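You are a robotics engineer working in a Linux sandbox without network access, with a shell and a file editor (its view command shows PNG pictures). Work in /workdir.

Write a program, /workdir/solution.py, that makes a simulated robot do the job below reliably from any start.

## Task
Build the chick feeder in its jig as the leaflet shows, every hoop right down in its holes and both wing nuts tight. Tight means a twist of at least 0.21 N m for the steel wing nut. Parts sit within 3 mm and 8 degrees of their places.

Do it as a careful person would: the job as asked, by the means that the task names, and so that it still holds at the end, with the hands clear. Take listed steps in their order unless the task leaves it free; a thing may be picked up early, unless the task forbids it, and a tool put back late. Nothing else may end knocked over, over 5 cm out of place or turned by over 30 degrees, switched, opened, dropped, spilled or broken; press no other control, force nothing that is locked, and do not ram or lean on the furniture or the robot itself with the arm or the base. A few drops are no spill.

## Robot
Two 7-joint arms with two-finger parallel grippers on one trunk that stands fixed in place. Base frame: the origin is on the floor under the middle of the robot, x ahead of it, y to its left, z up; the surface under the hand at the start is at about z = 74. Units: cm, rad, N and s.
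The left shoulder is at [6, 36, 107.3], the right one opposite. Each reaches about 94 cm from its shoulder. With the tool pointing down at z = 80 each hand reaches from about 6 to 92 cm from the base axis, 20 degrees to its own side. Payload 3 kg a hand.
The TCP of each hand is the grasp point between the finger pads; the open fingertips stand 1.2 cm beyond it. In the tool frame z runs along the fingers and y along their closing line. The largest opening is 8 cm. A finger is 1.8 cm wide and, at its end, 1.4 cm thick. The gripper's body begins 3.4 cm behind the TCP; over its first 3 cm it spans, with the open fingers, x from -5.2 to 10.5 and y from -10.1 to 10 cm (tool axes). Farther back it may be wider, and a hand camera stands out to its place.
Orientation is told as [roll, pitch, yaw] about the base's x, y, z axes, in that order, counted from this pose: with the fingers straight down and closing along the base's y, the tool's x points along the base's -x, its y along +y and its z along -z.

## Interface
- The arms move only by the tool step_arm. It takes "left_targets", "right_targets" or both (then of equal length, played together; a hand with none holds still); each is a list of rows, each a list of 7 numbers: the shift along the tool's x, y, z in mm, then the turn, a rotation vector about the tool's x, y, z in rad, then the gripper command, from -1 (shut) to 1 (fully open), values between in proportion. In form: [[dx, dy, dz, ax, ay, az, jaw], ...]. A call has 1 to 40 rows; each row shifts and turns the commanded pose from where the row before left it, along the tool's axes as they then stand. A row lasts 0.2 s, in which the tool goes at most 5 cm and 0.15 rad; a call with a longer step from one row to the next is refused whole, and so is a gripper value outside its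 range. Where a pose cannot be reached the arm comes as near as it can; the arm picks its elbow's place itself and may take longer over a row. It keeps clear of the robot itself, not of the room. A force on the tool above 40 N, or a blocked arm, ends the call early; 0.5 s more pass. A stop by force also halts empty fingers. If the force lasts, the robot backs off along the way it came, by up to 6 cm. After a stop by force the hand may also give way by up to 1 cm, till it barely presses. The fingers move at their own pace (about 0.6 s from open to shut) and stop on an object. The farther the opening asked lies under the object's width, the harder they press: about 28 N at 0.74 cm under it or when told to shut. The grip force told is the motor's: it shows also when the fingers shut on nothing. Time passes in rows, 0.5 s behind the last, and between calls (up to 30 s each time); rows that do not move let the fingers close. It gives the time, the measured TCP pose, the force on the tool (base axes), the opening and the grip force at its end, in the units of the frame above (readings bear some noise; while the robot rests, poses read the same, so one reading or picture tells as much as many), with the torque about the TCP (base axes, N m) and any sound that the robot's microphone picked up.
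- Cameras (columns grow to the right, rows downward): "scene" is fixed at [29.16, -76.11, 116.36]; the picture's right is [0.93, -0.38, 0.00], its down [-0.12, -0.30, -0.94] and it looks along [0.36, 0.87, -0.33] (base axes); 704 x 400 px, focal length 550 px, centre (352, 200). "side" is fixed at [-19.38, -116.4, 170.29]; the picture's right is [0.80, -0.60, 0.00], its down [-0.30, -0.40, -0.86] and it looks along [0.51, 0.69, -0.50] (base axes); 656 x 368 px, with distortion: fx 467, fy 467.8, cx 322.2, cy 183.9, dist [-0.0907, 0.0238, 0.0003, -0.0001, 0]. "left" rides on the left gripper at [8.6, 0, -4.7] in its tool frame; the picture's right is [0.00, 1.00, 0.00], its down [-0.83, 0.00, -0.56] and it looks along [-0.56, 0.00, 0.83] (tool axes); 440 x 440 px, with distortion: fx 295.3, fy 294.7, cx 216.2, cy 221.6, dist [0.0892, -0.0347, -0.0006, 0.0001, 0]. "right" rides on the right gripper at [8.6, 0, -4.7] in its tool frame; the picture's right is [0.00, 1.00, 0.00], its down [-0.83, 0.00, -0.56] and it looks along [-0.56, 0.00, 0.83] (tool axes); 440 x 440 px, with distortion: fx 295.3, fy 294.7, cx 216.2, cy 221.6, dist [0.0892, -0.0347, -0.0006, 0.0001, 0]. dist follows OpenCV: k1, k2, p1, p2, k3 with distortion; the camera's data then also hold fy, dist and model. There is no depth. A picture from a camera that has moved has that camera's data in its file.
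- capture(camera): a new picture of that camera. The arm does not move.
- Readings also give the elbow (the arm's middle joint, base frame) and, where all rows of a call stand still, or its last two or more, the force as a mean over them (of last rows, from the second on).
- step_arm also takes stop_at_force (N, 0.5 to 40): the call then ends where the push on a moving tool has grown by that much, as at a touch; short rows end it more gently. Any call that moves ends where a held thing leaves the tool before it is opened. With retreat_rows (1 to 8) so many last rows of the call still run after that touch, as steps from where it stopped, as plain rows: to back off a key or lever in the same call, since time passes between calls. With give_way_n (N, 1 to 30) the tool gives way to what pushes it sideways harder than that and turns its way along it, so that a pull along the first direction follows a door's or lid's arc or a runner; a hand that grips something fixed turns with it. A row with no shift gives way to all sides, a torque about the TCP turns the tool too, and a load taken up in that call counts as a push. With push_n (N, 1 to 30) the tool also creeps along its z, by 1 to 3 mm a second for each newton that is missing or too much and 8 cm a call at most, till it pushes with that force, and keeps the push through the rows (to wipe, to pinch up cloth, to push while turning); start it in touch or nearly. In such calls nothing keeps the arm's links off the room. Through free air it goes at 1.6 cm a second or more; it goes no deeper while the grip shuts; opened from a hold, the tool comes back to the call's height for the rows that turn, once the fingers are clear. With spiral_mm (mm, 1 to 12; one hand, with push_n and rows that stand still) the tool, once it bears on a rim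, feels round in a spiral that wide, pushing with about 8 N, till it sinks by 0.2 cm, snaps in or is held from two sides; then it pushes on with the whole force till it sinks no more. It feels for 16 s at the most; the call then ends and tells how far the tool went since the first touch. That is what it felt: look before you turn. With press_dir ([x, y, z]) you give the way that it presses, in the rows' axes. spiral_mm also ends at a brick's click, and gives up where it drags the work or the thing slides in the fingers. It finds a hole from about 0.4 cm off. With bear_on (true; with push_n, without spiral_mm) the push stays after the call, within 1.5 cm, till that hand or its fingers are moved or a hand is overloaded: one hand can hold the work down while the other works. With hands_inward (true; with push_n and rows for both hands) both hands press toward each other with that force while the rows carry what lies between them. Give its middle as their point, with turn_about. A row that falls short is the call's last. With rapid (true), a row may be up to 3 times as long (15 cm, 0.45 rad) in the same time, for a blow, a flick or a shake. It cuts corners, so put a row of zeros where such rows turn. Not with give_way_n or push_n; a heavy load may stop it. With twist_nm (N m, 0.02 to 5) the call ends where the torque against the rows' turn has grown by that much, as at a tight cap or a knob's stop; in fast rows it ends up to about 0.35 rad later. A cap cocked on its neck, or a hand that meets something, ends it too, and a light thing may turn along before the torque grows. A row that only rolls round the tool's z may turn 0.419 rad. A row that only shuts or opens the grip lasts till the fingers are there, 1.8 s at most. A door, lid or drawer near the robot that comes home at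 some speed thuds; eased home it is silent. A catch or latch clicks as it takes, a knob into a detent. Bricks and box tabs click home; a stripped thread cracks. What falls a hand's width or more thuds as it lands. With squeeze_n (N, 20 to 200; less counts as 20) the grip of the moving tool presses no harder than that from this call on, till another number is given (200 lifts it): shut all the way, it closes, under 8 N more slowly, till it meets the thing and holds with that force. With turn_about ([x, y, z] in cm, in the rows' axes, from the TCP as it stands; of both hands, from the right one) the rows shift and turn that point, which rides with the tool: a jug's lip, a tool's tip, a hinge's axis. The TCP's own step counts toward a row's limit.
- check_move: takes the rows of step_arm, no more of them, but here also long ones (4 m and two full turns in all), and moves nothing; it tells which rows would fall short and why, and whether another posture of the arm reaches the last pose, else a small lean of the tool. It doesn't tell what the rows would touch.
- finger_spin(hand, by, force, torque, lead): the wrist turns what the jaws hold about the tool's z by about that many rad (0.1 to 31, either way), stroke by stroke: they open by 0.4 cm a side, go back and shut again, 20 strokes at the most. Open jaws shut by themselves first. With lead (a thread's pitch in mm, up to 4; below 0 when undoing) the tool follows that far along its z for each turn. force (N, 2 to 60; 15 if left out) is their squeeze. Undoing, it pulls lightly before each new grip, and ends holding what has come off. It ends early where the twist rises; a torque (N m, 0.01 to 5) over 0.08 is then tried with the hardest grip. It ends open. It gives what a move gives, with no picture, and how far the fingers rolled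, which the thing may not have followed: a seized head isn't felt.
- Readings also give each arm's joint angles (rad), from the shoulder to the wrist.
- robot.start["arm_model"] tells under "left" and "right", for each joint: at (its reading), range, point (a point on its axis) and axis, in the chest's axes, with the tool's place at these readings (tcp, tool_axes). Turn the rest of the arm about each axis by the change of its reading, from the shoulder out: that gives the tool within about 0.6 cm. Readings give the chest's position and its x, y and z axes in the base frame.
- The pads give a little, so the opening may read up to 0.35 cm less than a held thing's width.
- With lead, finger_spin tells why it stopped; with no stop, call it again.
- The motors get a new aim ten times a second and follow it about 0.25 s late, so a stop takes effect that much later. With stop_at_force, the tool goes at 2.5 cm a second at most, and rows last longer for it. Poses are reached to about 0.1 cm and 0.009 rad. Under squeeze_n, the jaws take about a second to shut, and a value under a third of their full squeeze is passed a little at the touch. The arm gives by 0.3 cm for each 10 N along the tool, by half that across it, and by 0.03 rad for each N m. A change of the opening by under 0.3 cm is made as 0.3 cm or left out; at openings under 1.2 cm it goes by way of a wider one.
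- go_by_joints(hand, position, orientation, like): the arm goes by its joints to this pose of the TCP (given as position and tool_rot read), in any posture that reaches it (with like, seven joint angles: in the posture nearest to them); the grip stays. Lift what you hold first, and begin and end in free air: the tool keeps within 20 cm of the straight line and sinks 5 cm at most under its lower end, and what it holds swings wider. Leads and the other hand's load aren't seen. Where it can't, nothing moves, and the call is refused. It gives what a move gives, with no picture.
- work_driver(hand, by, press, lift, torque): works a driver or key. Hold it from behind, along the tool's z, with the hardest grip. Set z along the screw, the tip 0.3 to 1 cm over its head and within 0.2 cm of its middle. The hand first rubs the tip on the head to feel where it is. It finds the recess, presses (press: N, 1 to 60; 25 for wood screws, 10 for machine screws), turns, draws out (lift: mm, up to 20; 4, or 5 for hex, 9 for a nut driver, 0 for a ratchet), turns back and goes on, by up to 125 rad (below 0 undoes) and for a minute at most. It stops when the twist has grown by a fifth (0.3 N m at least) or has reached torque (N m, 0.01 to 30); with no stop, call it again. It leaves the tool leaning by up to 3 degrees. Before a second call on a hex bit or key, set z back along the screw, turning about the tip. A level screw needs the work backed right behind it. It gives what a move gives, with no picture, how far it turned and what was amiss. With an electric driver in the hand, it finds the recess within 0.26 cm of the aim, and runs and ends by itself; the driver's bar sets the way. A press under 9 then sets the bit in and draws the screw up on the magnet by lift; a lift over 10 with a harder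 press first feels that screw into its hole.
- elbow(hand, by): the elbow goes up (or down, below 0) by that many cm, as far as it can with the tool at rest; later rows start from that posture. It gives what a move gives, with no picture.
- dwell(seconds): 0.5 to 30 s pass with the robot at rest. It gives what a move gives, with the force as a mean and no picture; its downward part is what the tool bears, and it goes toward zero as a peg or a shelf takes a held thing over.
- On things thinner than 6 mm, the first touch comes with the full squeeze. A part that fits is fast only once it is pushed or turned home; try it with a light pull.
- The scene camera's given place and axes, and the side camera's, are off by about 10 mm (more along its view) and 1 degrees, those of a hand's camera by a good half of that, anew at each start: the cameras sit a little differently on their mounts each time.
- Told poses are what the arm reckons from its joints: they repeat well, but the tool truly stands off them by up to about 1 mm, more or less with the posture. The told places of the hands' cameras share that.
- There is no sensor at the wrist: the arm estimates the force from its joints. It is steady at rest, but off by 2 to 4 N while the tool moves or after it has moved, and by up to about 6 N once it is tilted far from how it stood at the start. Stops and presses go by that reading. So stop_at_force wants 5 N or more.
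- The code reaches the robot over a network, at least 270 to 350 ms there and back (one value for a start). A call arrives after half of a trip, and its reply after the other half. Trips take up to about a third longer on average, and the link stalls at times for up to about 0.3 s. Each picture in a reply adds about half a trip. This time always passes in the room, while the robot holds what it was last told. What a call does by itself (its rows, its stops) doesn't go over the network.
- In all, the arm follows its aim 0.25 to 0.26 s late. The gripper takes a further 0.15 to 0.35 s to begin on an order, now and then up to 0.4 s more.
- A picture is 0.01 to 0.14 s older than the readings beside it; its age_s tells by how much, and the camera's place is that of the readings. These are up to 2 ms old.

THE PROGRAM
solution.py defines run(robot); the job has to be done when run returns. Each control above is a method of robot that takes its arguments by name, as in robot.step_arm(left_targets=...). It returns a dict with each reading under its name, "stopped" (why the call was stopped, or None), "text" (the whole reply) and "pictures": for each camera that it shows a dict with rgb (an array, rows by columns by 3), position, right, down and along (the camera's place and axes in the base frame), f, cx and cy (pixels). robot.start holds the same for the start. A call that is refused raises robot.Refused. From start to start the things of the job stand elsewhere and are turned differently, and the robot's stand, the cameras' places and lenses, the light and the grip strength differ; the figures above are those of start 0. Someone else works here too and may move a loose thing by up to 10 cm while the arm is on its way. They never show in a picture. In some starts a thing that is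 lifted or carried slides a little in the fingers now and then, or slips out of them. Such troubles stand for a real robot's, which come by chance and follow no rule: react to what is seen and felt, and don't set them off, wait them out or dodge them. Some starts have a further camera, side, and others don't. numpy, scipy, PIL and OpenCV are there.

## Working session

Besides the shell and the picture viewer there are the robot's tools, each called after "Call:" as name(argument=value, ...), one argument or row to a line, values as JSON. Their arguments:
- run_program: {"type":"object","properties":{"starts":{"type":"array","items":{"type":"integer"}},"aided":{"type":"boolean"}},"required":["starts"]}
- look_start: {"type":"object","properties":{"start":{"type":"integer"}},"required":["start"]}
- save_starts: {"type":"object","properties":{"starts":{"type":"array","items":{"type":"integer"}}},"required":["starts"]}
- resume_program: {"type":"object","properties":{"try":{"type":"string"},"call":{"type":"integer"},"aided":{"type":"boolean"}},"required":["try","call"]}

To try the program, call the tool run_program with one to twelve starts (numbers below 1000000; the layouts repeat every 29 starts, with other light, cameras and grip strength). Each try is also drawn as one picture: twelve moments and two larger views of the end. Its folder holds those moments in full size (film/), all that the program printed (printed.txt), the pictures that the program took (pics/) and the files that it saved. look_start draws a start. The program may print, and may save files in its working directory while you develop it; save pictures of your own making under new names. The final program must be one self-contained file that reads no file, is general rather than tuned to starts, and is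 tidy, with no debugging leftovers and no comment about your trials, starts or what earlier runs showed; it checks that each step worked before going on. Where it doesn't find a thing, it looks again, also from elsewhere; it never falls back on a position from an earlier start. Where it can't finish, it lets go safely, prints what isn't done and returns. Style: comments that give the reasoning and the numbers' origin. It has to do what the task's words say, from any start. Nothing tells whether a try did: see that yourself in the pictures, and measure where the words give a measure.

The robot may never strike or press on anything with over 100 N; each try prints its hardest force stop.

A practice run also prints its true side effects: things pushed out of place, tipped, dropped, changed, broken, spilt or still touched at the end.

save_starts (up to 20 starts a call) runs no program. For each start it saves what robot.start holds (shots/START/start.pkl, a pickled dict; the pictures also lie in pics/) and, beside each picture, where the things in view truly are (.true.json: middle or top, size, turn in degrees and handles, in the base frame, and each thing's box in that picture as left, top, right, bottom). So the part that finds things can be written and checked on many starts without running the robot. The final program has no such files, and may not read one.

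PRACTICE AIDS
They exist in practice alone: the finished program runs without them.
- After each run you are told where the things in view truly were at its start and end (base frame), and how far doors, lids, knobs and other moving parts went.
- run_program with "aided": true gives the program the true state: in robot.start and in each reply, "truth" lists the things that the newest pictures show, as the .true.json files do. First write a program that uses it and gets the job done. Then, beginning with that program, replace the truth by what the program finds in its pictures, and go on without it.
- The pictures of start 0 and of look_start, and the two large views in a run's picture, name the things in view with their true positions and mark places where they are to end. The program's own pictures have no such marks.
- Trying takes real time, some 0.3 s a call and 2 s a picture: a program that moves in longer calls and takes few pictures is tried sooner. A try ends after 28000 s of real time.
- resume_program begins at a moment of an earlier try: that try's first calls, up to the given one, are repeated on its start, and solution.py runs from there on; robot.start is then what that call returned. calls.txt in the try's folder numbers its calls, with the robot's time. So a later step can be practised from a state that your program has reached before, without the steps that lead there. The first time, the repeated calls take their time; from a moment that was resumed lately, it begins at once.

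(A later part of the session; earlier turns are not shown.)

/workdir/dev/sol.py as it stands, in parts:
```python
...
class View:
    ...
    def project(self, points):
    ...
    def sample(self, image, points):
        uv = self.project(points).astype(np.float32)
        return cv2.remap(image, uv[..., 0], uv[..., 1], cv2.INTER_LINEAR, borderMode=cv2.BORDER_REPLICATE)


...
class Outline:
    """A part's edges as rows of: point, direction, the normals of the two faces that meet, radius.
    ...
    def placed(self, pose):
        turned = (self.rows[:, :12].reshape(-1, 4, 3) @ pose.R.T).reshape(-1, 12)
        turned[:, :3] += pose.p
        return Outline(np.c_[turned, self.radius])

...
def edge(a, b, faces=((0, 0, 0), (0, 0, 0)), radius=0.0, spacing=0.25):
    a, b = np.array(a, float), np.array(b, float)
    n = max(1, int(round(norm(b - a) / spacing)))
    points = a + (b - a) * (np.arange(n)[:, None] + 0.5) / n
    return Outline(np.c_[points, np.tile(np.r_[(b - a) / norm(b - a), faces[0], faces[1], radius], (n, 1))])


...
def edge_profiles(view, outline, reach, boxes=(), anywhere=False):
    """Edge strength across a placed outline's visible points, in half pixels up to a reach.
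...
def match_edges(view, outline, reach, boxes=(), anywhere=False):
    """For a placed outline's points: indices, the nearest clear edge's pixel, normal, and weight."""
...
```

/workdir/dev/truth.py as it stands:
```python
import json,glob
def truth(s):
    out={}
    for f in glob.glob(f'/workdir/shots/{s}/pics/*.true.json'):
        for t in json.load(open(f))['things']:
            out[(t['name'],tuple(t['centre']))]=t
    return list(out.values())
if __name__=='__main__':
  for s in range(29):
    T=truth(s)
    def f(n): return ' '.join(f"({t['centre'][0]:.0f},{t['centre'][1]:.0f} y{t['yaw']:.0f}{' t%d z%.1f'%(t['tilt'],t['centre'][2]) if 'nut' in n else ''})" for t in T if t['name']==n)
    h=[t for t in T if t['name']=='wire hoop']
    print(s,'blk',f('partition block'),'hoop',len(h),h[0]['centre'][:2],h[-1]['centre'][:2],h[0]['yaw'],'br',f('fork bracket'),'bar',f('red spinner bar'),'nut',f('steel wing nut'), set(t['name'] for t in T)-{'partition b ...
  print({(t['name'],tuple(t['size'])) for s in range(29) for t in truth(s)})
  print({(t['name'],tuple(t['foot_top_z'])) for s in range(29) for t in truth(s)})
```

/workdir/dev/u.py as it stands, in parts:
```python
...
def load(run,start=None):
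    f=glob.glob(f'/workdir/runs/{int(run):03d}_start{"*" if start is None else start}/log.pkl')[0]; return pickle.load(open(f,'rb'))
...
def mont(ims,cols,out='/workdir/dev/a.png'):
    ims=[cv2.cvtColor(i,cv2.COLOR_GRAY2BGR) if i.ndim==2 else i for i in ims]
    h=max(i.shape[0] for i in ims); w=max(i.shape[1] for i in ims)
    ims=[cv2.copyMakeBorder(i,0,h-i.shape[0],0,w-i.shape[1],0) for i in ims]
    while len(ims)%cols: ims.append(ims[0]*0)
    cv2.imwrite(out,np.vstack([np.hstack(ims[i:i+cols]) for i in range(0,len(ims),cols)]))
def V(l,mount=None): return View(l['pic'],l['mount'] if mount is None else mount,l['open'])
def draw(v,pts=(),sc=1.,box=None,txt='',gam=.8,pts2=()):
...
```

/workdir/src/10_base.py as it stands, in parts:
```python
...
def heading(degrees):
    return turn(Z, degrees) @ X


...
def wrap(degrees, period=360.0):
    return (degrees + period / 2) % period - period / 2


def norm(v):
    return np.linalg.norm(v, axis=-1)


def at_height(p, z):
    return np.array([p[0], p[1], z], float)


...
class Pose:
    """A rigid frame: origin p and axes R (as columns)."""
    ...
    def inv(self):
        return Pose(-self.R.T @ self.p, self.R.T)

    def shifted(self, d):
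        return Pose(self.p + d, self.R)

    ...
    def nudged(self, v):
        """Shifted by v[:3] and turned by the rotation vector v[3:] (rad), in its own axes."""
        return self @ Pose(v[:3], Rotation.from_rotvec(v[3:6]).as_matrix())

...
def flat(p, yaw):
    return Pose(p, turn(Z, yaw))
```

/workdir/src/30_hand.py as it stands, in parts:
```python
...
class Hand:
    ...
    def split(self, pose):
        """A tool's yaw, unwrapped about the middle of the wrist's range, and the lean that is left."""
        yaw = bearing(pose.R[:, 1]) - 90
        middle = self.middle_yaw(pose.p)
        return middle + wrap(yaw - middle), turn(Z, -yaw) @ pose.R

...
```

Call:
run_program(
  starts=[0,5,12,28],
  aided=true,
)

```text
start 0: the program ran to its end; ended at 138 s after 89 calls; force stops 0; side effects: none; picture: runs/011_start0/film.png
truly, at the start (base frame, cm): trough partition middle [52.9, 24.0, 77.2], turned -100.0 degrees; trough partition middle [52.2, 20.1, 77.2], turned -100.0 degrees; wire hoop middle [82.2, 28.4, 77.5], turned -91.0 degrees; wire hoop middle [82.1, 25.1, 77.5], turned -91.0 degrees; wire hoop middle [82.0, 21.9, 77.5], turned -91.0 degrees; wire hoop middle [82.0, 18.7, 77.5], turned -91.0 degrees; wire hoop middle [81.9, 15.5, 77.5], turned -91.0 degrees; wire hoop middle [81.8, 12.4, 77.5], turned -91.0 degrees; wire hoop middle [81.8, 9.1, 77.5], turned -91.0 degrees; wire hoop middle [81.7, 6.0, 77.5], turned -91.0 degrees; fork bracket middle [48.6, -26.8, 80.2], turned 18.0 degrees; fork bracket middle [61.9, -33.5, 80.2], turned -109.0 degrees; red spinner bar middle [82.6, -13.4, 74.8], turned -93.0 degrees; steel wing nut middle [72.2, -2.3, 75.0], turned -84.0 degrees; steel wing nut middle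 [71.8, -13.7, 74.7], turned 79.0 degrees; partition block middle [52.6, 22.1, 75.0], turned -100.0 degrees
truly, at the end (base frame, cm): trough partition middle [52.9, 24.0, 77.2], turned -100.0 degrees; trough partition middle [52.2, 20.1, 77.2], turned -100.0 degrees; wire hoop middle [82.2, 28.4, 77.5], turned -91.0 degrees; wire hoop middle [82.1, 25.1, 77.5], turned -91.0 degrees; wire hoop middle [82.0, 21.9, 77.5], turned -91.0 degrees; wire hoop middle [82.0, 18.7, 77.5], turned -91.0 degrees; wire hoop middle [81.9, 15.5, 77.5], turned -91.0 degrees; wire hoop middle [81.8, 12.4, 77.5], turned -91.0 degrees; wire hoop middle [81.8, 9.1, 77.5], turned -91.0 degrees; wire hoop middle [81.7, 6.0, 77.5], turned -91.0 degrees; fork bracket middle [48.6, -26.8, 80.2], turned 18.0 degrees; fork bracket middle [61.9, -33.5, 80.2], turned -109.0 degrees; red spinner bar middle [82.6, -13.4, 74.8], turned -93.0 degrees; steel wing nut middle [71.8, -13.7, 74.7], turned 79.0 degrees; hoop block middle [81.9, 17.2, 74.9], turned -91.0 degrees; feeder leaflet middle [98.8, 0.9, 87.3], turned -91.0 degrees
right [63.959 -1.986 79.337] 90.00445761848044 [ 0.188  0.05   1.661  0.003 -0.004  0.008] 0.12205331474872594
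bar out of reach 4.357912237255931 time_s: 61.1
left_position: [38.06, 44.94, 103.96]
left_tool_rot: [0.0, 0.0, 0.002]
left_ft_force: [-2.4, -0.7, 1.1]
left_moment: [0.16, -0.37, 0.12]
left_opening: 7.99
left_grasp_force: 0.0
left_joint angles: [-0.157, -0.658, -0.113, 2.766, -0.08, 1.031, -0.204]
left_elbow: [-6.81, 34.9, 137.31]
ri
left [64.079 -1.945 79.323] 90.06399928132055 [ 0.334  0.234  0.395 -0.003  0.006 -0.008] 0.11283036592576678

start 5: the program ran to its end; ended at 139 s after 89 calls; force stops 0; side effects: none; picture: runs/011_start5/film.png
truly, at the start (base frame, cm): trough partition middle [56.9, 28.3, 77.2], turned -123.0 degrees; trough partition middle [54.7, 24.9, 77.2], turned -123.0 degrees; wire hoop middle [75.7, 20.4, 77.5], turned -95.0 degrees; wire hoop middle [75.4, 17.2, 77.5], turned -95.0 degrees; wire hoop middle [75.2, 14.0, 77.5], turned -95.0 degrees; wire hoop middle [74.9, 10.8, 77.5], turned -95.0 degrees; wire hoop middle [74.6, 7.6, 77.5], turned -95.0 degrees; wire hoop middle [74.4, 4.5, 77.5], turned -95.0 degrees; wire hoop middle [74.1, 1.2, 77.5], turned -95.0 degrees; wire hoop middle [73.9, -1.9, 77.5], turned -95.0 degrees; fork bracket middle [45.0, -21.7, 80.2], turned -158.0 degrees; fork bracket middle [52.6, -46.6, 80.2], turned -77.0 degrees; red spinner bar middle [78.2, -24.4, 74.8], turned -90.0 degrees; steel wing nut middle [71.5, -22.7, 74.7], turned -70.0 degrees; steel wing nut middle [72.8, -16.4, 74.7], turned -134.0 degrees; partition block middle [55.8, 26.6, 75.0], turned -123.0 degrees
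truly, at the end (base frame, cm): trough partition middle [56.9, 28.3, 77.2], turned -123.0 degrees; trough partition middle [54.7, 24.9, 77.2], turned -123.0 degrees; wire hoop middle [75.7, 20.4, 77.5], turned -95.0 degrees; wire hoop middle [75.4, 17.2, 77.5], turned -95.0 degrees; wire hoop middle [75.2, 14.0, 77.5], turned -95.0 degrees; wire hoop middle [74.9, 10.8, 77.5], turned -95.0 degrees; wire hoop middle [74.6, 7.6, 77.5], turned -95.0 degrees; wire hoop middle [74.4, 4.5, 77.5], turned -95.0 degrees; wire hoop middle [74.1, 1.2, 77.5], turned -95.0 degrees; wire hoop middle [73.9, -1.9, 77.5], turned -95.0 degrees; fork bracket middle [45.0, -21.7, 80.2], turned -158.0 degrees; fork bracket middle [52.6, -46.6, 80.2], turned -77.0 degrees; red spinner bar middle [78.2, -24.4, 74.8], turned -90.0 degrees; steel wing nut middle [71.5, -22.7, 74.7], turned -70.0 degrees; steel wing nut middle [72.8, -16.4, 74.7], turned -134.0 degrees; hoop block middle [74.8, 9.2, 74.9], turned -95.0 degrees
right [59.001 -6.986 79.441] 89.93244444538699 [ 0.586 -0.274  0.45   0.004 -0.007 -0.002] 0.09551216795253481
left [58.976 -6.962 79.375] 90.11723901866009 [ 0.208 -0.179  0.202  0.     0.012  0.002] 0.1316056496082041

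start 12: the program ran to its end; ended at 149 s after 89 calls; force stops 0; side effects: none; picture: runs/011_start12/film.png
truly, at the start (base frame, cm): trough partition middle [57.1, 25.6, 77.2], turned -126.0 degrees; trough partition middle [54.7, 22.4, 77.2], turned -126.0 degrees; wire hoop middle [72.1, 21.0, 77.5], turned -79.0 degrees; wire hoop middle [72.7, 17.8, 77.5], turned -79.0 degrees; wire hoop middle [73.3, 14.6, 77.5], turned -79.0 degrees; wire hoop middle [73.8, 11.5, 77.5], turned -79.0 degrees; wire hoop middle [74.4, 8.3, 77.5], turned -79.0 degrees; wire hoop middle [75.0, 5.3, 77.5], turned -79.0 degrees; wire hoop middle [75.6, 2.0, 77.5], turned -79.0 degrees; wire hoop middle [76.2, -1.0, 77.5], turned -79.0 degrees; fork bracket middle [48.7, -18.2, 80.2], turned 134.0 degrees; fork bracket middle [54.5, -35.4, 80.2], turned -39.0 degrees; red spinner bar middle [79.3, -19.3, 74.8], turned -99.0 degrees; steel wing nut middle [68.2, -19.3, 74.7], turned -102.0 degrees; steel wing nut middle [72.8, -17.5, 74.7], turned -98.0 degrees; partition block middle [55.9, 24.0, 75.0], turned -126.0 degrees
truly, at the end (base frame, cm): trough partition middle [57.1, 25.6, 77.2], turned -126.0 degrees; trough partition middle [54.7, 22.4, 77.2], turned -126.0 degrees; wire hoop middle [72.1, 21.0, 77.5], turned -79.0 degrees; wire hoop middle [72.7, 17.8, 77.5], turned -79.0 degrees; wire hoop middle [73.3, 14.6, 77.5], turned -79.0 degrees; wire hoop middle [73.8, 11.5, 77.5], turned -79.0 degrees; wire hoop middle [74.4, 8.3, 77.5], turned -79.0 degrees; wire hoop middle [75.0, 5.3, 77.5], turned -79.0 degrees; wire hoop middle [75.6, 2.0, 77.5], turned -79.0 degrees; wire hoop middle [76.2, -1.0, 77.5], turned -79.0 degrees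; fork bracket middle [48.7, -18.2, 80.2], turned 134.0 degrees; fork bracket middle [54.5, -35.4, 80.2], turned -39.0 degrees; red spinner bar middle [79.3, -19.3, 74.8], turned -99.0 degrees; steel wing nut middle [68.2, -19.3, 74.7], turned -102.0 degrees; steel wing nut middle [72.8, -17.5, 74.7], turned -98.0 degrees; hoop block middle [74.1, 10.0, 74.9], turned -79.0 degrees
right [58.978 -7.018 79.541] 90.0078756431386 [ 0.357  0.179 -1.312 -0.011  0.006  0.015] 0.14333990265997637
survey None 0.20813903192419086 time_s: 38.7
left_position: [38.0, 44.93, 104.02]
left_tool_rot: [0.0, 0.0, 0.002]
left_ft_force: [-0.4, -1.0, 0.9]
left_moment: [0.05, -0.02, 0.07]
left_opening: 7.99
left_grasp_force: 0.0
left_joint angles: [-0.086, -0.665, -0.183, 2.765, -0.131, 1.038, -0.162]
left_elbow: [-7.21, 36.41, 137.2]
ri
left [59.074 -6.924 79.296] 90.07757674074783 [ 0.75  -0.247 -0.358 -0.011  0.001  0.008] 0.15199685288760634

start 28: the program ran to its end; ended at 142 s after 89 calls; force stops 0; side effects: none; picture: runs/011_start28/film.png
truly, at the start (base frame, cm): trough partition middle [58.5, 19.0, 77.2], turned -113.0 degrees; trough partition middle [56.9, 15.3, 77.2], turned -113.0 degrees; wire hoop middle [80.8, 31.6, 77.5], turned -87.0 degrees; wire hoop middle [81.0, 28.3, 77.5], turned -87.0 degrees; wire hoop middle [81.2, 25.1, 77.5], turned -87.0 degrees; wire hoop middle [81.3, 21.9, 77.5], turned -87.0 degrees; wire hoop middle [81.5, 18.7, 77.5], turned -87.0 degrees; wire hoop middle [81.7, 15.6, 77.5], turned -87.0 degrees; wire hoop middle [81.9, 12.3, 77.5], turned -87.0 degrees; wire hoop middle [82.1, 9.2, 77.5], turned -87.0 degrees; fork bracket middle [62.2, -29.3, 80.2], turned -136.0 degrees; fork bracket middle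 [50.3, -17.8, 80.2], turned -126.0 degrees; red spinner bar middle [87.3, -24.6, 74.8], turned -106.0 degrees; steel wing nut middle [78.8, -5.4, 74.7], turned 7.0 degrees; steel wing nut middle [77.7, -16.2, 74.7], turned -151.0 degrees; partition block middle [57.7, 17.2, 75.0], turned -113.0 degrees
truly, at the end (base frame, cm): trough partition middle [58.5, 19.0, 77.2], turned -113.0 degrees; trough partition middle [56.9, 15.3, 77.2], turned -113.0 degrees; wire hoop middle [80.8, 31.6, 77.5], turned -87.0 degrees; wire hoop middle [81.0, 28.3, 77.5], turned -87.0 degrees; wire hoop middle [81.2, 25.1, 77.5], turned -87.0 degrees; wire hoop middle [81.3, 21.9, 77.5], turned -87.0 degrees; wire hoop middle [81.5, 18.7, 77.5], turned -87.0 degrees; wire hoop middle [81.7, 15.6, 77.5], turned -87.0 degrees; wire hoop middle [81.9, 12.3, 77.5], turned -87.0 degrees; wire hoop middle [82.1, 9.2, 77.5], turned -87.0 degrees; fork bracket middle [62.2, -29.3, 80.2], turned -136.0 degrees; fork bracket middle [50.3, -17.8, 80.2], turned -126.0 degrees; red spinner bar middle [87.3, -24.6, 74.8], turned -106.0 degrees; steel wing nut middle [78.8, -5.4, 74.7], turned 7.0 degrees; steel wing nut middle [77.7, -16.2, 74.7], turned -151.0 degrees; hoop block middle [81.4, 20.4, 74.9], turned -87.0 degrees
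right [69.031 -1.982 79.399] 89.92701232850511 [-0.836  0.769  1.02  -0.002  0.009 -0.006] 0.14747604024897498
bar out of reach 6.626744648500439 time_s: 66.3
left_position: [37.97, 45.0, 104.0]
left_tool_rot: [0.0, -0.002, 0.0]
left_ft_force: [0.5, -0.3, -0.1]
left_moment: [0.06, 0.07, 0.1]
left_opening: 8.01
left_grasp_force: 0.0
left_joint angles: [-0.084, -0.668, -0.187, 2.766, -0.134, 1.037, -0.164]
left_elbow: [-7.3, 36.4, 137.09]
right
left [69.052 -1.973 79.428] 90.14688448256473 [ 0.571 -0.184 -0.28   0.007  0.009 -0.01 ] 0.11380012117740534
```

```bash
cd /workdir/dev && cat > t.py <<'E'
from u import *
L=load(11,5)
print([(i,l['tag'],l['side'][0]) for i,l in enumerate(L)])
mont([draw(V(l),txt=f"{i} {l['tag']}") for i,l in enumerate(L) if l['tag'] in('guide','part','rack','bar','leaf') or (l['tag']=='br' and i<17)],4)
for s in (0,5,12,28):
    print([t for t in pickle.load(open(f'/workdir/runs/011_start{s}/truth.pkl','rb')) if t['name'] in('hoop block','feeder leaflet')], {t['name'] for t in pickle.load(open(f'/workdir/runs/011_start{s}/truth.pkl','rb'))})
E
python3 t.py
```

```text
[(0, 'find_trough', 'r'), (1, 'calibrate', 'r'), (2, 'calibrate', 'r'), (3, 'calibrate', 'r'), (4, 'calibrate', 'r'), (5, 'calibrate', 'r'), (6, 'calibrate', 'r'), (7, 'calibrate', 'r'), (8, 'survey', 'r'), (9, 'survey', 'r'), (10, 'survey', 'r'), (11, 'survey', 'r'), (12, 'leaf', 'r'), (13, 'leaf', 'r'), (14, 'leaf', 'r'), (15, 'br', 'r'), (16, 'br', 'r'), (17, 'br', 'r'), (18, 'br', 'r'), (19, 'bar', 'r'), (20, 'bar', 'r'), (21, 'calibrate', 'l'), (22, 'calibrate', 'l'), (23, 'calibrate', 'l'), (24, 'calibrate', 'l'), (25, 'calibrate', 'l'), (26, 'calibrate', 'l'), (27, 'calibrate', 'l'), (28, 'survey', 'l'), (29, 'survey', 'l'), (30, 'survey', 'l'), (31, 'survey', 'l'), (32, 'guide',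 'l'), (33, 'guide', 'l'), (34, 'guide', 'l'), (35, 'guide', 'l'), (36, 'part', 'l'), (37, 'part', 'l'), (38, 'part', 'l'), (39, 'rack', 'l'), (40, 'rack', 'l'), (41, 'rack', 'l')]
[{'name': 'feeder leaflet', 'centre': [98.8, 0.9, 87.3], 'size': [42.0, 19.3, 26.5], 'yaw': -91.0, 'tilt': 0, 'foot_top_z': [74.0, 100.5]}, {'name': 'hoop block', 'centre': [81.9, 17.2, 74.9], 'size': [26.0, 9.5, 1.8], 'yaw': -91.0, 'tilt': 0, 'foot_top_z': [74.0, 75.8]}] {'partition block', 'wire hoop', 'steel wing nut', 'rusty burner', 'hoop block', 'feeder leaflet', 'fork bracket', 'trough partition', 'red spinner bar', 'feeder trough'}
[{'name': 'hoop block', 'centre': [74.8, 9.2, 74.9], 'size': [26.0, 9.5, 1.8], 'yaw': -95.0, 'tilt': 0, 'foot_top_z': [74.0, 75.8]}] {'partition block', 'wire hoop', 'steel wing nut', 'rusty burner', 'hoop block', 'fork bracket', 'trough partition', 'red spinner bar', 'feeder trough'}
[{'name': 'hoop block', 'centre': [74.1, 10.0, 74.9], 'size': [26.0, 9.5, 1.8], 'yaw': -79.0, 'tilt': 0, 'foot_top_z': [74.0, 75.8]}, {'name': 'feeder leaflet', 'centre': [94.8, -8.8, 87.3], 'size': [42.0, 19.3, 26.5], 'yaw': -91.0, 'tilt': 0, 'foot_top_z': [74.0, 100.5]}] {'partition block', 'wire hoop', 'steel wing nut', 'hoop block', 'feeder leaflet', 'fork bracket', 'trough partition', 'red spinner bar', 'feeder trough'}
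[{'name': 'hoop block', 'centre': [81.4, 20.4, 74.9], 'size': [26.0, 9.5, 1.8], 'yaw': -87.0, 'tilt': 0, 'foot_top_z': [74.0, 75.8]}] {'partition block', 'wire hoop', 'steel wing nut', 'hoop block', 'fork bracket', 'trough partition', 'red spinner bar', 'feeder trough'}
```

View /workdir/dev/a.png

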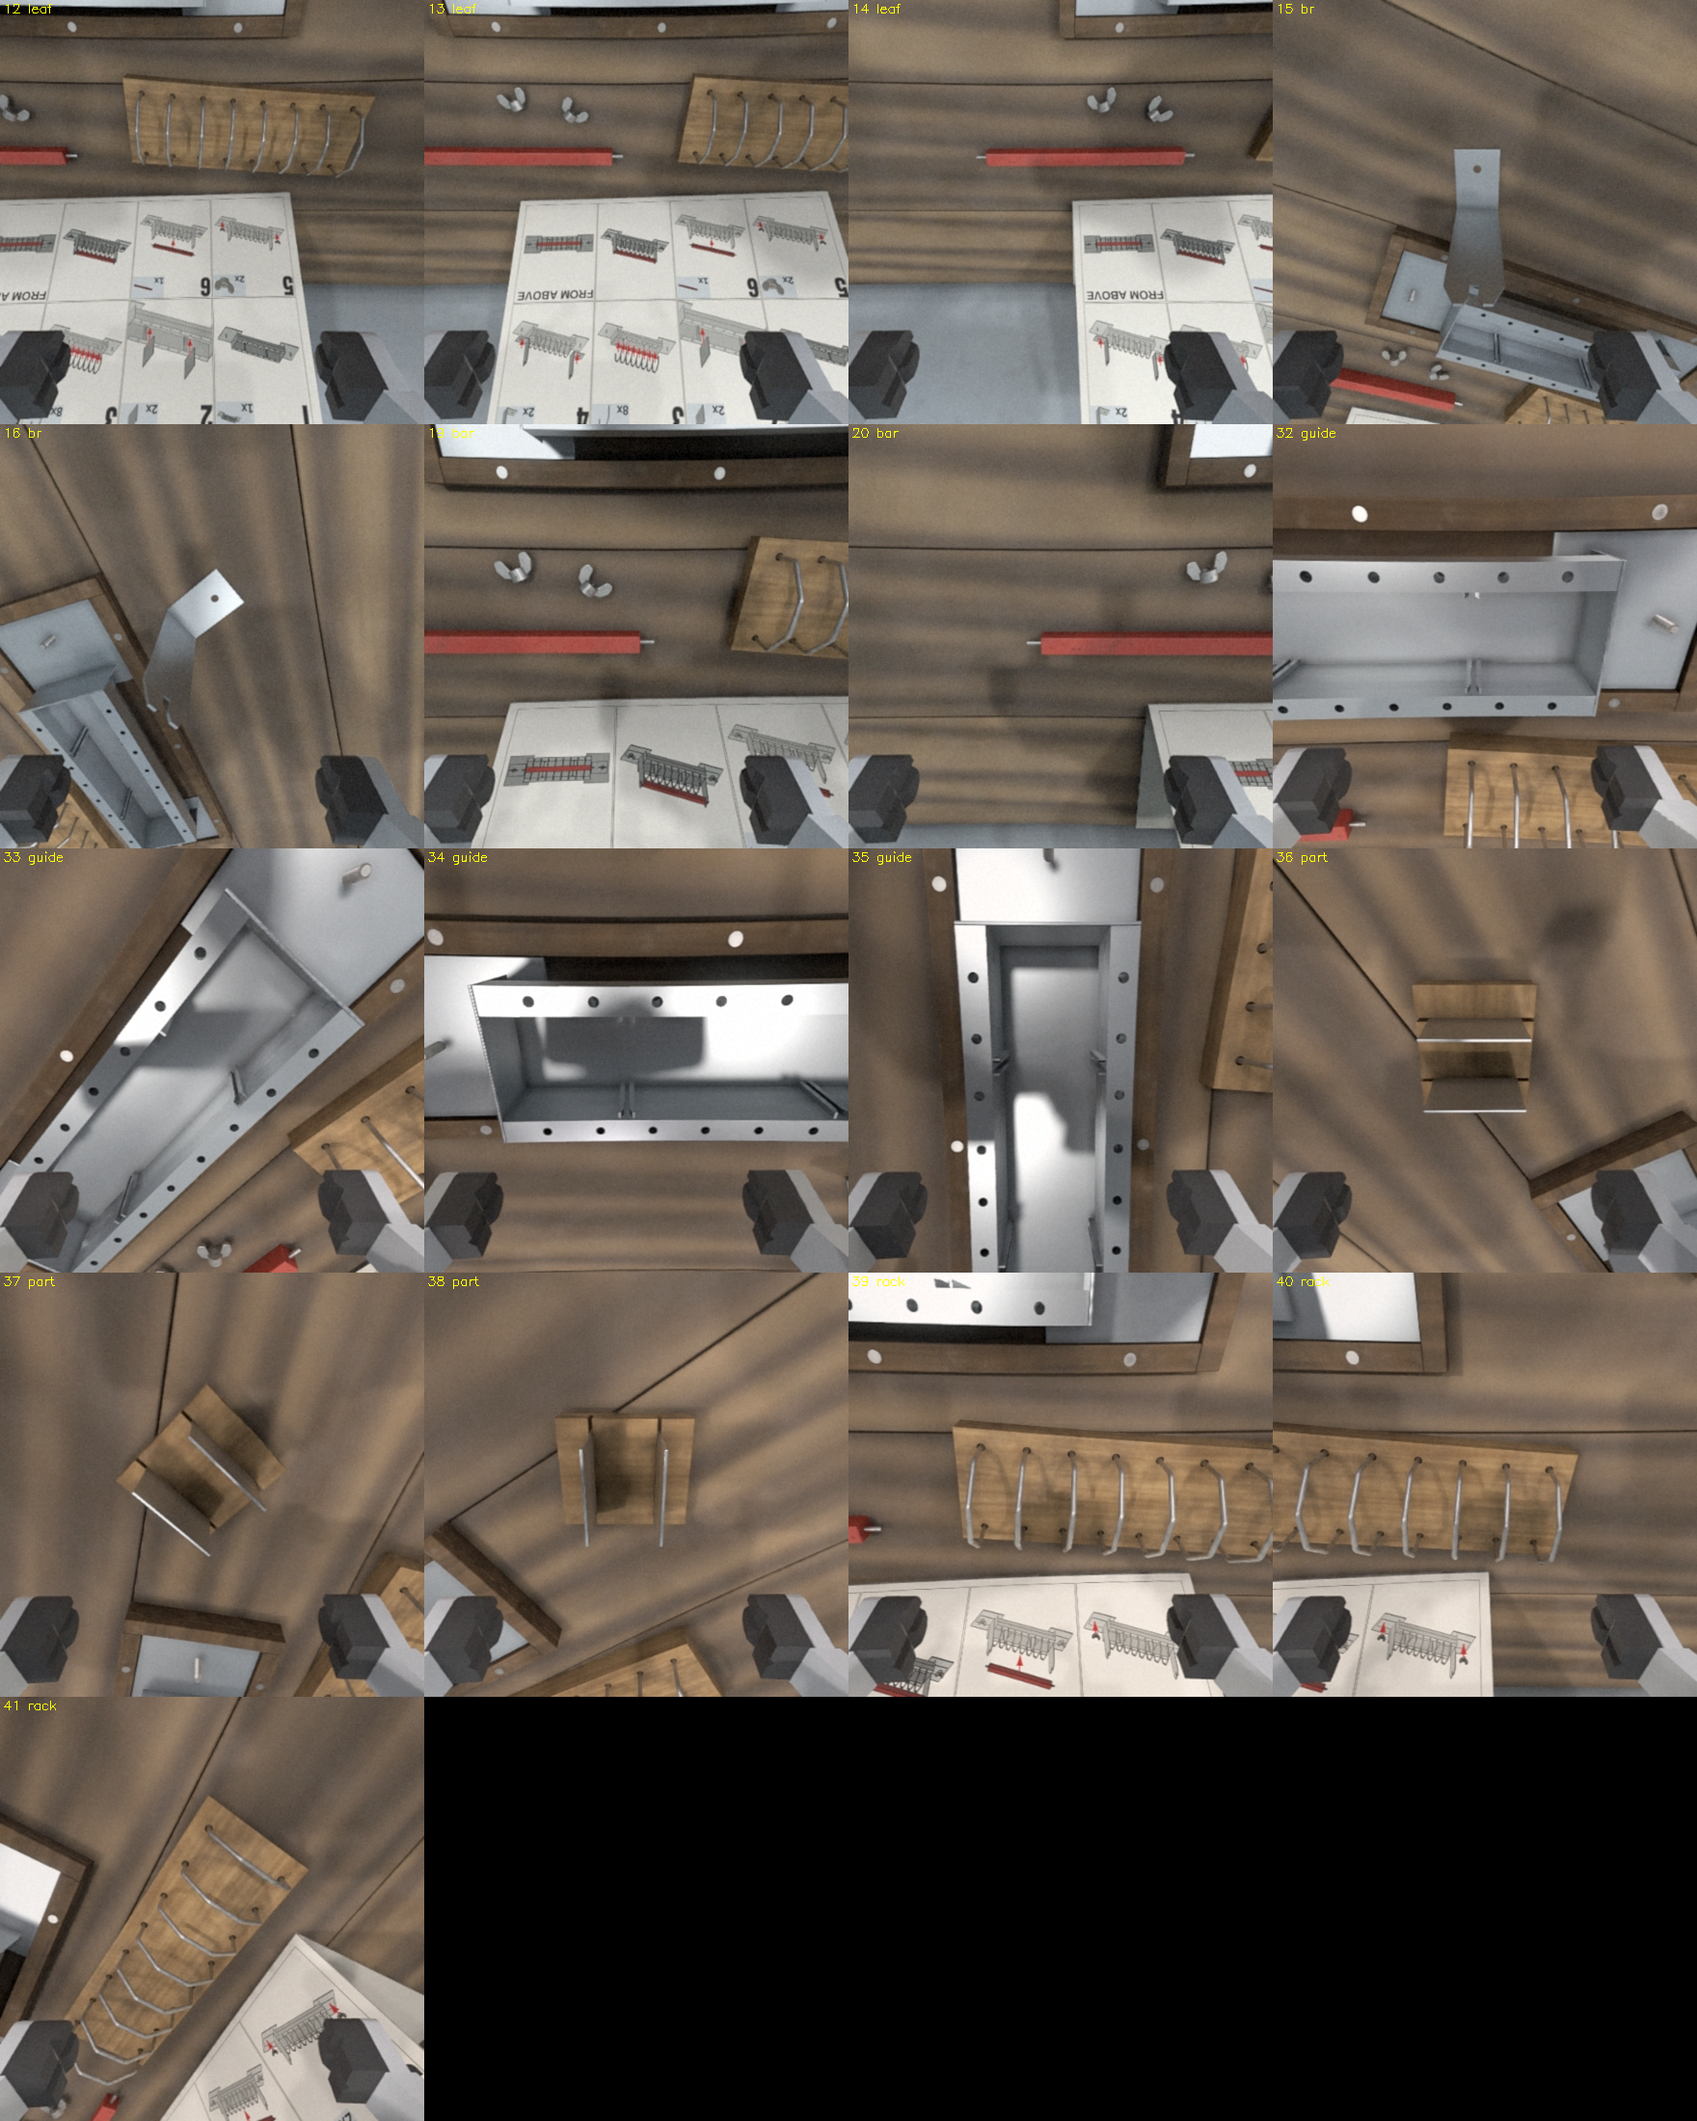

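```bash
cd /workdir/dev && cat >> u.py <<'E'
def grid(v,o,ex,ey,w,h,res=.02,step=.5,gam=.75,txt=''):
    nx,ny=int(w/res/2),int(h/res/2)
    a,b=np.meshgrid(np.arange(-nx,nx+1)*res,-np.arange(-ny,ny+1)*res)
    im=v.sample(v.rgb,np.array(o)+a[...,None]*ex+b[...,None]*ey)[:,:,::-1]; im=(255*(im/255.)**gam).astype(np.uint8).copy()
    for i in range(-60,61):
        for j in range(-60,61):
            u,t=int(round(i*step/res+nx)),int(round(-j*step/res+ny))
            if 0<=u<=2*nx and 0<=t<=2*ny: cv2.circle(im,(u,t),2 if (i%2==0 and j%2==0) else 1,(0,0,255) if i==0 or j==0 else (0,255,0),-1)
    if txt: cv2.putText(im,txt,(3,13),0,.45,(0,255,255),1)
    return im
def TT(l): return Pose(*l['trough'])
def tr(run,s,name): return [t for t in pickle.load(open(f'/workdir/runs/{int(run):03d}_start{s}/truth.pkl','rb')) if t['name']==name]
def drawo(v,o,sc=1,box=None,txt='',boxes=(),anywhere=False,gam=.8):
    idx=edge_profiles(v,o,1,boxes,anywhere)[0]; return draw(v,o.points[idx],sc,box,txt,gam)
E
cat > t.py <<'E'
from u import *
ims=[]
L=load(11,0)
for i in (32,34):
    v=V(L[i]);T=TT(L[i]); sgn=-1 if i==32 else 1
    ims.append(grid(v,T([5.6,sgn*2.5,-2]),T.R[:,0],Z,3,6,.012,txt='wall y=2.5, z0=-2'))
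v=V(L[35]);T=TT(L[35])
ims.append(grid(v,T([5.6,0,0]),T.R[:,1],T.R[:,0],9,6,.016,txt='rim plane'))
L=load(11,12)
v=V(L[35]);T=TT(L[35])
ims.append(grid(v,T([11.5,0,0]),T.R[:,1],T.R[:,0],9,6,.016,txt='rim plane end 11.5'))
cv2.imwrite('a.png',np.hstack([cv2.copyMakeBorder(i,0,501-i.shape[0],0,4,0) for i in ims]))
E
python3 t.py
```

```text
(no output)
```

View /workdir/dev/a.png

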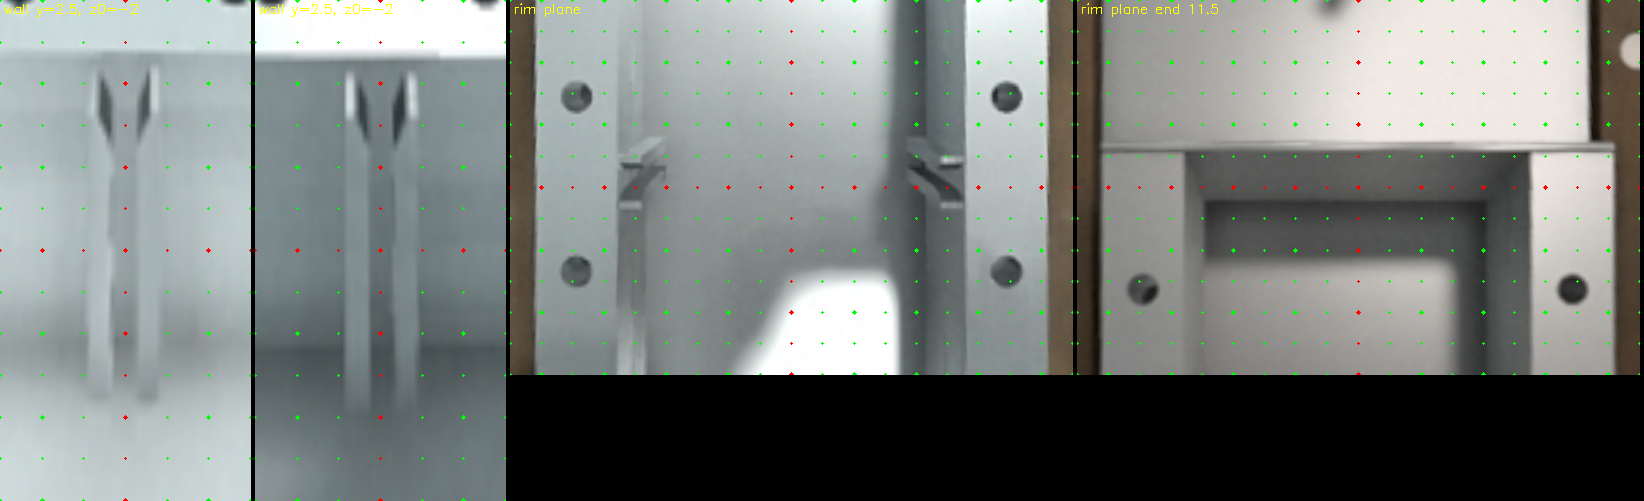

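```bash
cd /workdir/dev && cat > t.py <<'E'
from u import *
ims=[]
for s,k in ((0,0),(12,1),(28,0)):
    L=load(11,s); b=tr(11,s,'fork bracket')[k]; B=flat(at_height(b['centre'],74),b['yaw'])
    for i in (15+2*k,16+2*k)[:1]:
        v=V(L[i]); print(s,B.inv()(v.cam.p))
        ims.append(grid(v,B([0,0,.2]),B.R[:,1],B.R[:,0],5,7.5,.018,txt='foot'))
        ims.append(grid(v,B([-2.85,0,10.5]),B.R[:,1],Z,5,5,.018,txt='fork z0=10.5'))
L=load(11,5); b=tr(11,5,'red spinner bar')[0]; B=flat(at_height(b['centre'],74.85),b['yaw'])
v=V(L[19]); ims.append(grid(v,B([-12,0,0]),B.R[:,0],B.R[:,1],5,4,.018,txt='bar -12'))
v=V(L[20]); ims.append(grid(v,B([12,0,0]),B.R[:,0],B.R[:,1],5,4,.018,txt='bar 12'))
L=load(11,0); b=tr(11,0,'feeder leaflet')[0]; B=flat(at_height(b['centre'],74),b['yaw'])
v=V(L[12]); ims.append(grid(v,B([-20,-9.65,0]),B.R[:,0],B.R[:,1],6,6,.02,txt='leaf'))
v=V(L[13]); ims.append(grid(v,B([20,-9.65,0]),B.R[:,0],B.R[:,1],6,6,.02,txt='leaf'))
mont(ims,6)
E
python3 t.py
```

```text
0 [-9.317  0.204 23.876]
12 [-10.732   0.347  26.561]
28 [ 9.089  0.877 24.857]
```

View /workdir/dev/a.png

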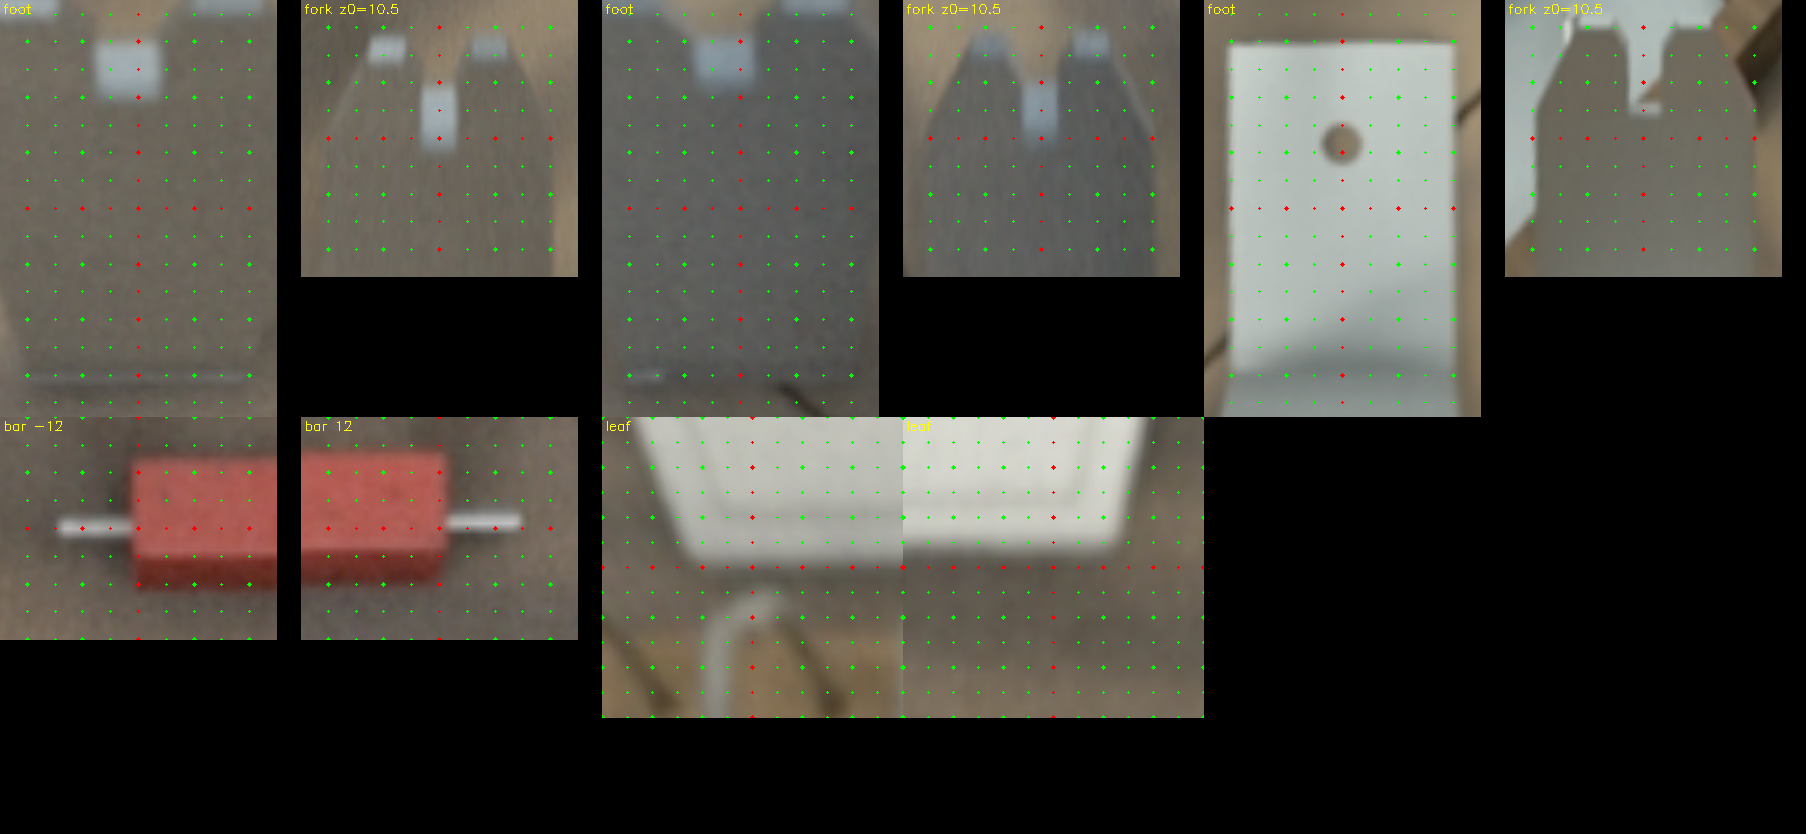

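```bash
cd /workdir/dev && cat > shape.py <<'E'
from u import *
def fit_shape(items,make,s0,names,reaches=(5,3,2,2,1.5),nf=3):
    # items: (views, pose, boxes); make(s)->Outline with a constant point count
    s=np.array(s0,float); poses=[p for _,p,_ in items]
    def pl(p,d): return flat(p.p+[d[0],d[1],0],d[2])@Pose([0,0,0],p.R) if nf==3 else (flat(p.p+[d[0],d[1],0],d[2])@Pose([0,0,0],p.R)).nudged(np.r_[0,0,0,d[3]/57,0,0])
    for reach in reaches:
        O=make(s); M=[[match_edges(v,O.placed(p),reach,bx(p)) for v in vs] for (vs,_,bx),p in zip(items,poses)]
        def err(x):
            O=make(x[:len(s)]); out=[(x[:len(s)]-s0)/.3]
            for k,((vs,_,_),p) in enumerate(zip(items,poses)):
                P=pl(p,x[len(s)+nf*k:][:nf])(O.points)
                out+=[((v.project(P[i])-px)*n).sum(1)*w**.5 for v,(i,px,n,w) in zip(vs,M[k])]
            return np.concatenate(out)
        f=least_squares(err,np.r_[s,np.zeros(nf*len(items))],loss='cauchy',f_scale=.25*reach,max_nfev=8)
        poses=[pl(p,f.x[len(s)+nf*k:][:nf]) for k,p in enumerate(poses)]; s=f.x[:len(s)]
    print(dict(zip(names,np.round(s,3).tolist())),'med',np.median(np.abs(f.fun)).round(2))
    return s,poses
def seg(a,b,n,faces=((0,0,0),(0,0,0)),r=0): return edge(a,b,faces,r,norm(np.subtract(b,a))/n)
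E
cat > t.py <<'E'
from shape import *
# hoop
def hoop(s):
    a,w,h,r,z=s; P=[[-w,0,-4.3+z],[-w,0,-h+z],[-a,0,z],[a,0,z],[w,0,-h+z],[w,0,-4.3+z]]
    return Outline(*[seg(p,q,9,r=.15) for p,q in zip(P,P[1:])])
ims=[]
for s in (0,5,12,28):
    L=load(11,s); vs=[V(l) for l in L if l['tag']=='rack']
    H=tr(11,s,'wire hoop'); H=[h for h in H][:8]
    it=[(vs,flat(at_height(h['centre'],80.2),h['yaw']+90),lambda p:()) for h in H]
    sh,P=fit_shape(it,hoop,[1.4,3.45,2.05,.15,0],'a w h r z'.split(),nf=4)
    print(np.array([np.r_[p.p-i[1].p,wrap(p.yaw-i[1].yaw),np.degrees(np.arcsin(p.R[2,1]))] for p,i in zip(P,it)]).T[[0,1,3,4]].round(2))
    ims.append(drawo(vs[2],Outline(*[hoop(sh).placed(p) for p in P]),2,(100,90,340,330)))
# bracket
def br(s):
    e,w,t,u,tu,sh,top=s
    return Outline(seg([e,-w,t],[e,w,t],12,(Z,X)),seg([e,-w,0],[e,w,0],12,(X,-Z)),
      *[o for k in(-1,1) for o in (seg([e,k*w,t],[-3.8,k*w,t],16,(Z,k*Y)),seg([e,k*w,0],[-3.8,k*w,0],16,(-Z,k*Y)),
         seg([-u,k*w,.5],[-u,k*w,10.7],24,(X,k*Y)),seg([-u-tu,k*w,.5],[-u-tu,k*w,10.7],24,(-X,k*Y)),
         seg([-u,k*.55,top],[-u,k*1.1,top],4,(X,Z)),seg([-u-tu,k*.55,top],[-u-tu,k*1.1,top],4,(-X,Z)))],
      *[seg(.35*heading(a)+t*Z,.35*heading(a+30)+t*Z,1,(Z,Z)) for a in range(0,360,30)])
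it=[]
for s in (0,5,12,28):
    L=load(11,s)
    for k in (0,1):
        b=tr(11,s,'fork bracket')[k]; B=flat(at_height(b['centre'],74),b['yaw']); B=B.shifted(1.2*B.R[:,0])
        it.append(([V(L[15+2*k]),V(L[16+2*k])],B,lambda p:[(p,[-4.25,-2,0],[-4.05,2,11.5])]))
sh,P=fit_shape(it,br,[1.83,2,.2,4.05,.2,0,12.4],'end w t u tu _ top'.split())
print(np.array([np.r_[p.p-i[1].p,wrap(p.yaw-i[1].yaw)] for p,i in zip(P,it)]).T[[0,1,3]].round(2))
for k in (1,2,3,6): v=it[k][0][1]; ims.append(drawo(v,br(sh).placed(P[k]),2,(100,90,340,330),boxes=it[k][2](P[k])))
mont(ims,4)
E
time python3 t.py
```

```text
{'a': 1.319, 'w': 3.454, 'h': 1.984, 'r': 0.15, 'z': -0.008} med 0.17
[[ 0.04  0.1   0.14  0.07  0.11  0.16  0.1   0.11]
 [ 0.11 -0.    0.    0.    0.    0.11  0.01  0.13]
 [-0.16 -0.28  0.07 -0.12 -0.33 -0.27 -0.36 -0.06]
 [-1.59  1.16  0.88  0.92  1.06 -1.11  0.6  -1.36]]
{'a': 1.341, 'w': 3.465, 'h': 1.998, 'r': 0.15, 'z': 0.015} med 0.18
[[-0.03 -0.04 -0.08 -0.03  0.03 -0.01  0.1  -0.05]
 [ 0.1  -0.12 -0.1  -0.1  -0.09  0.04 -0.04  0.09]
 [ 0.65  0.5   0.67  0.31  0.22  0.15 -0.19  0.33]
 [-1.14  1.24  1.1   1.02  1.06 -1.48 -0.45 -1.32]]
{'a': 1.325, 'w': 3.467, 'h': 1.977, 'r': 0.15, 'z': -0.046} med 0.17
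[[ 0.02  0.07  0.03  0.14  0.13  0.07  0.11  0.1 ]
 [ 0.16  0.01  0.06  0.01  0.07  0.12  0.07  0.14]
 [-0.33 -0.1  -0.25 -0.52 -0.75 -0.52 -0.74 -0.77]
 [-1.46  1.18  0.79  0.79  0.41 -1.34  0.74 -1.61]]
{'a': 1.311, 'w': 3.464, 'h': 1.956, 'r': 0.15, 'z': 0.081} med 0.17
[[ 0.07  0.13  0.05  0.14  0.13  0.09  0.09  0.07]
 [ 0.09 -0.   -0.    0.   -0.    0.1   0.01  0.1 ]
 [ 0.34  0.74  0.5   0.39  0.24  0.57  0.3  -0.01]
 [-1.14  1.98  0.74  0.87  0.74 -0.92  0.93 -1.16]]
{'end': 1.826, 'w': 2.029, 't': 0.185, 'u': 4.158, 'tu': -0.004, '_': -0.0, 'top': 12.243} med 0.21
[[-0.01 -0.06 -0.04  0.02 -0.06 -0.03  0.05 -0.02]
 [-0.02 -0.03 -0.03 -0.11  0.02  0.04  0.05  0.05]
 [-0.34  0.07 -0.06  0.26 -0.14  0.69  0.1   0.09]]
real	0m10.822s
user	0m19.860s
sys	0m0.164s
```

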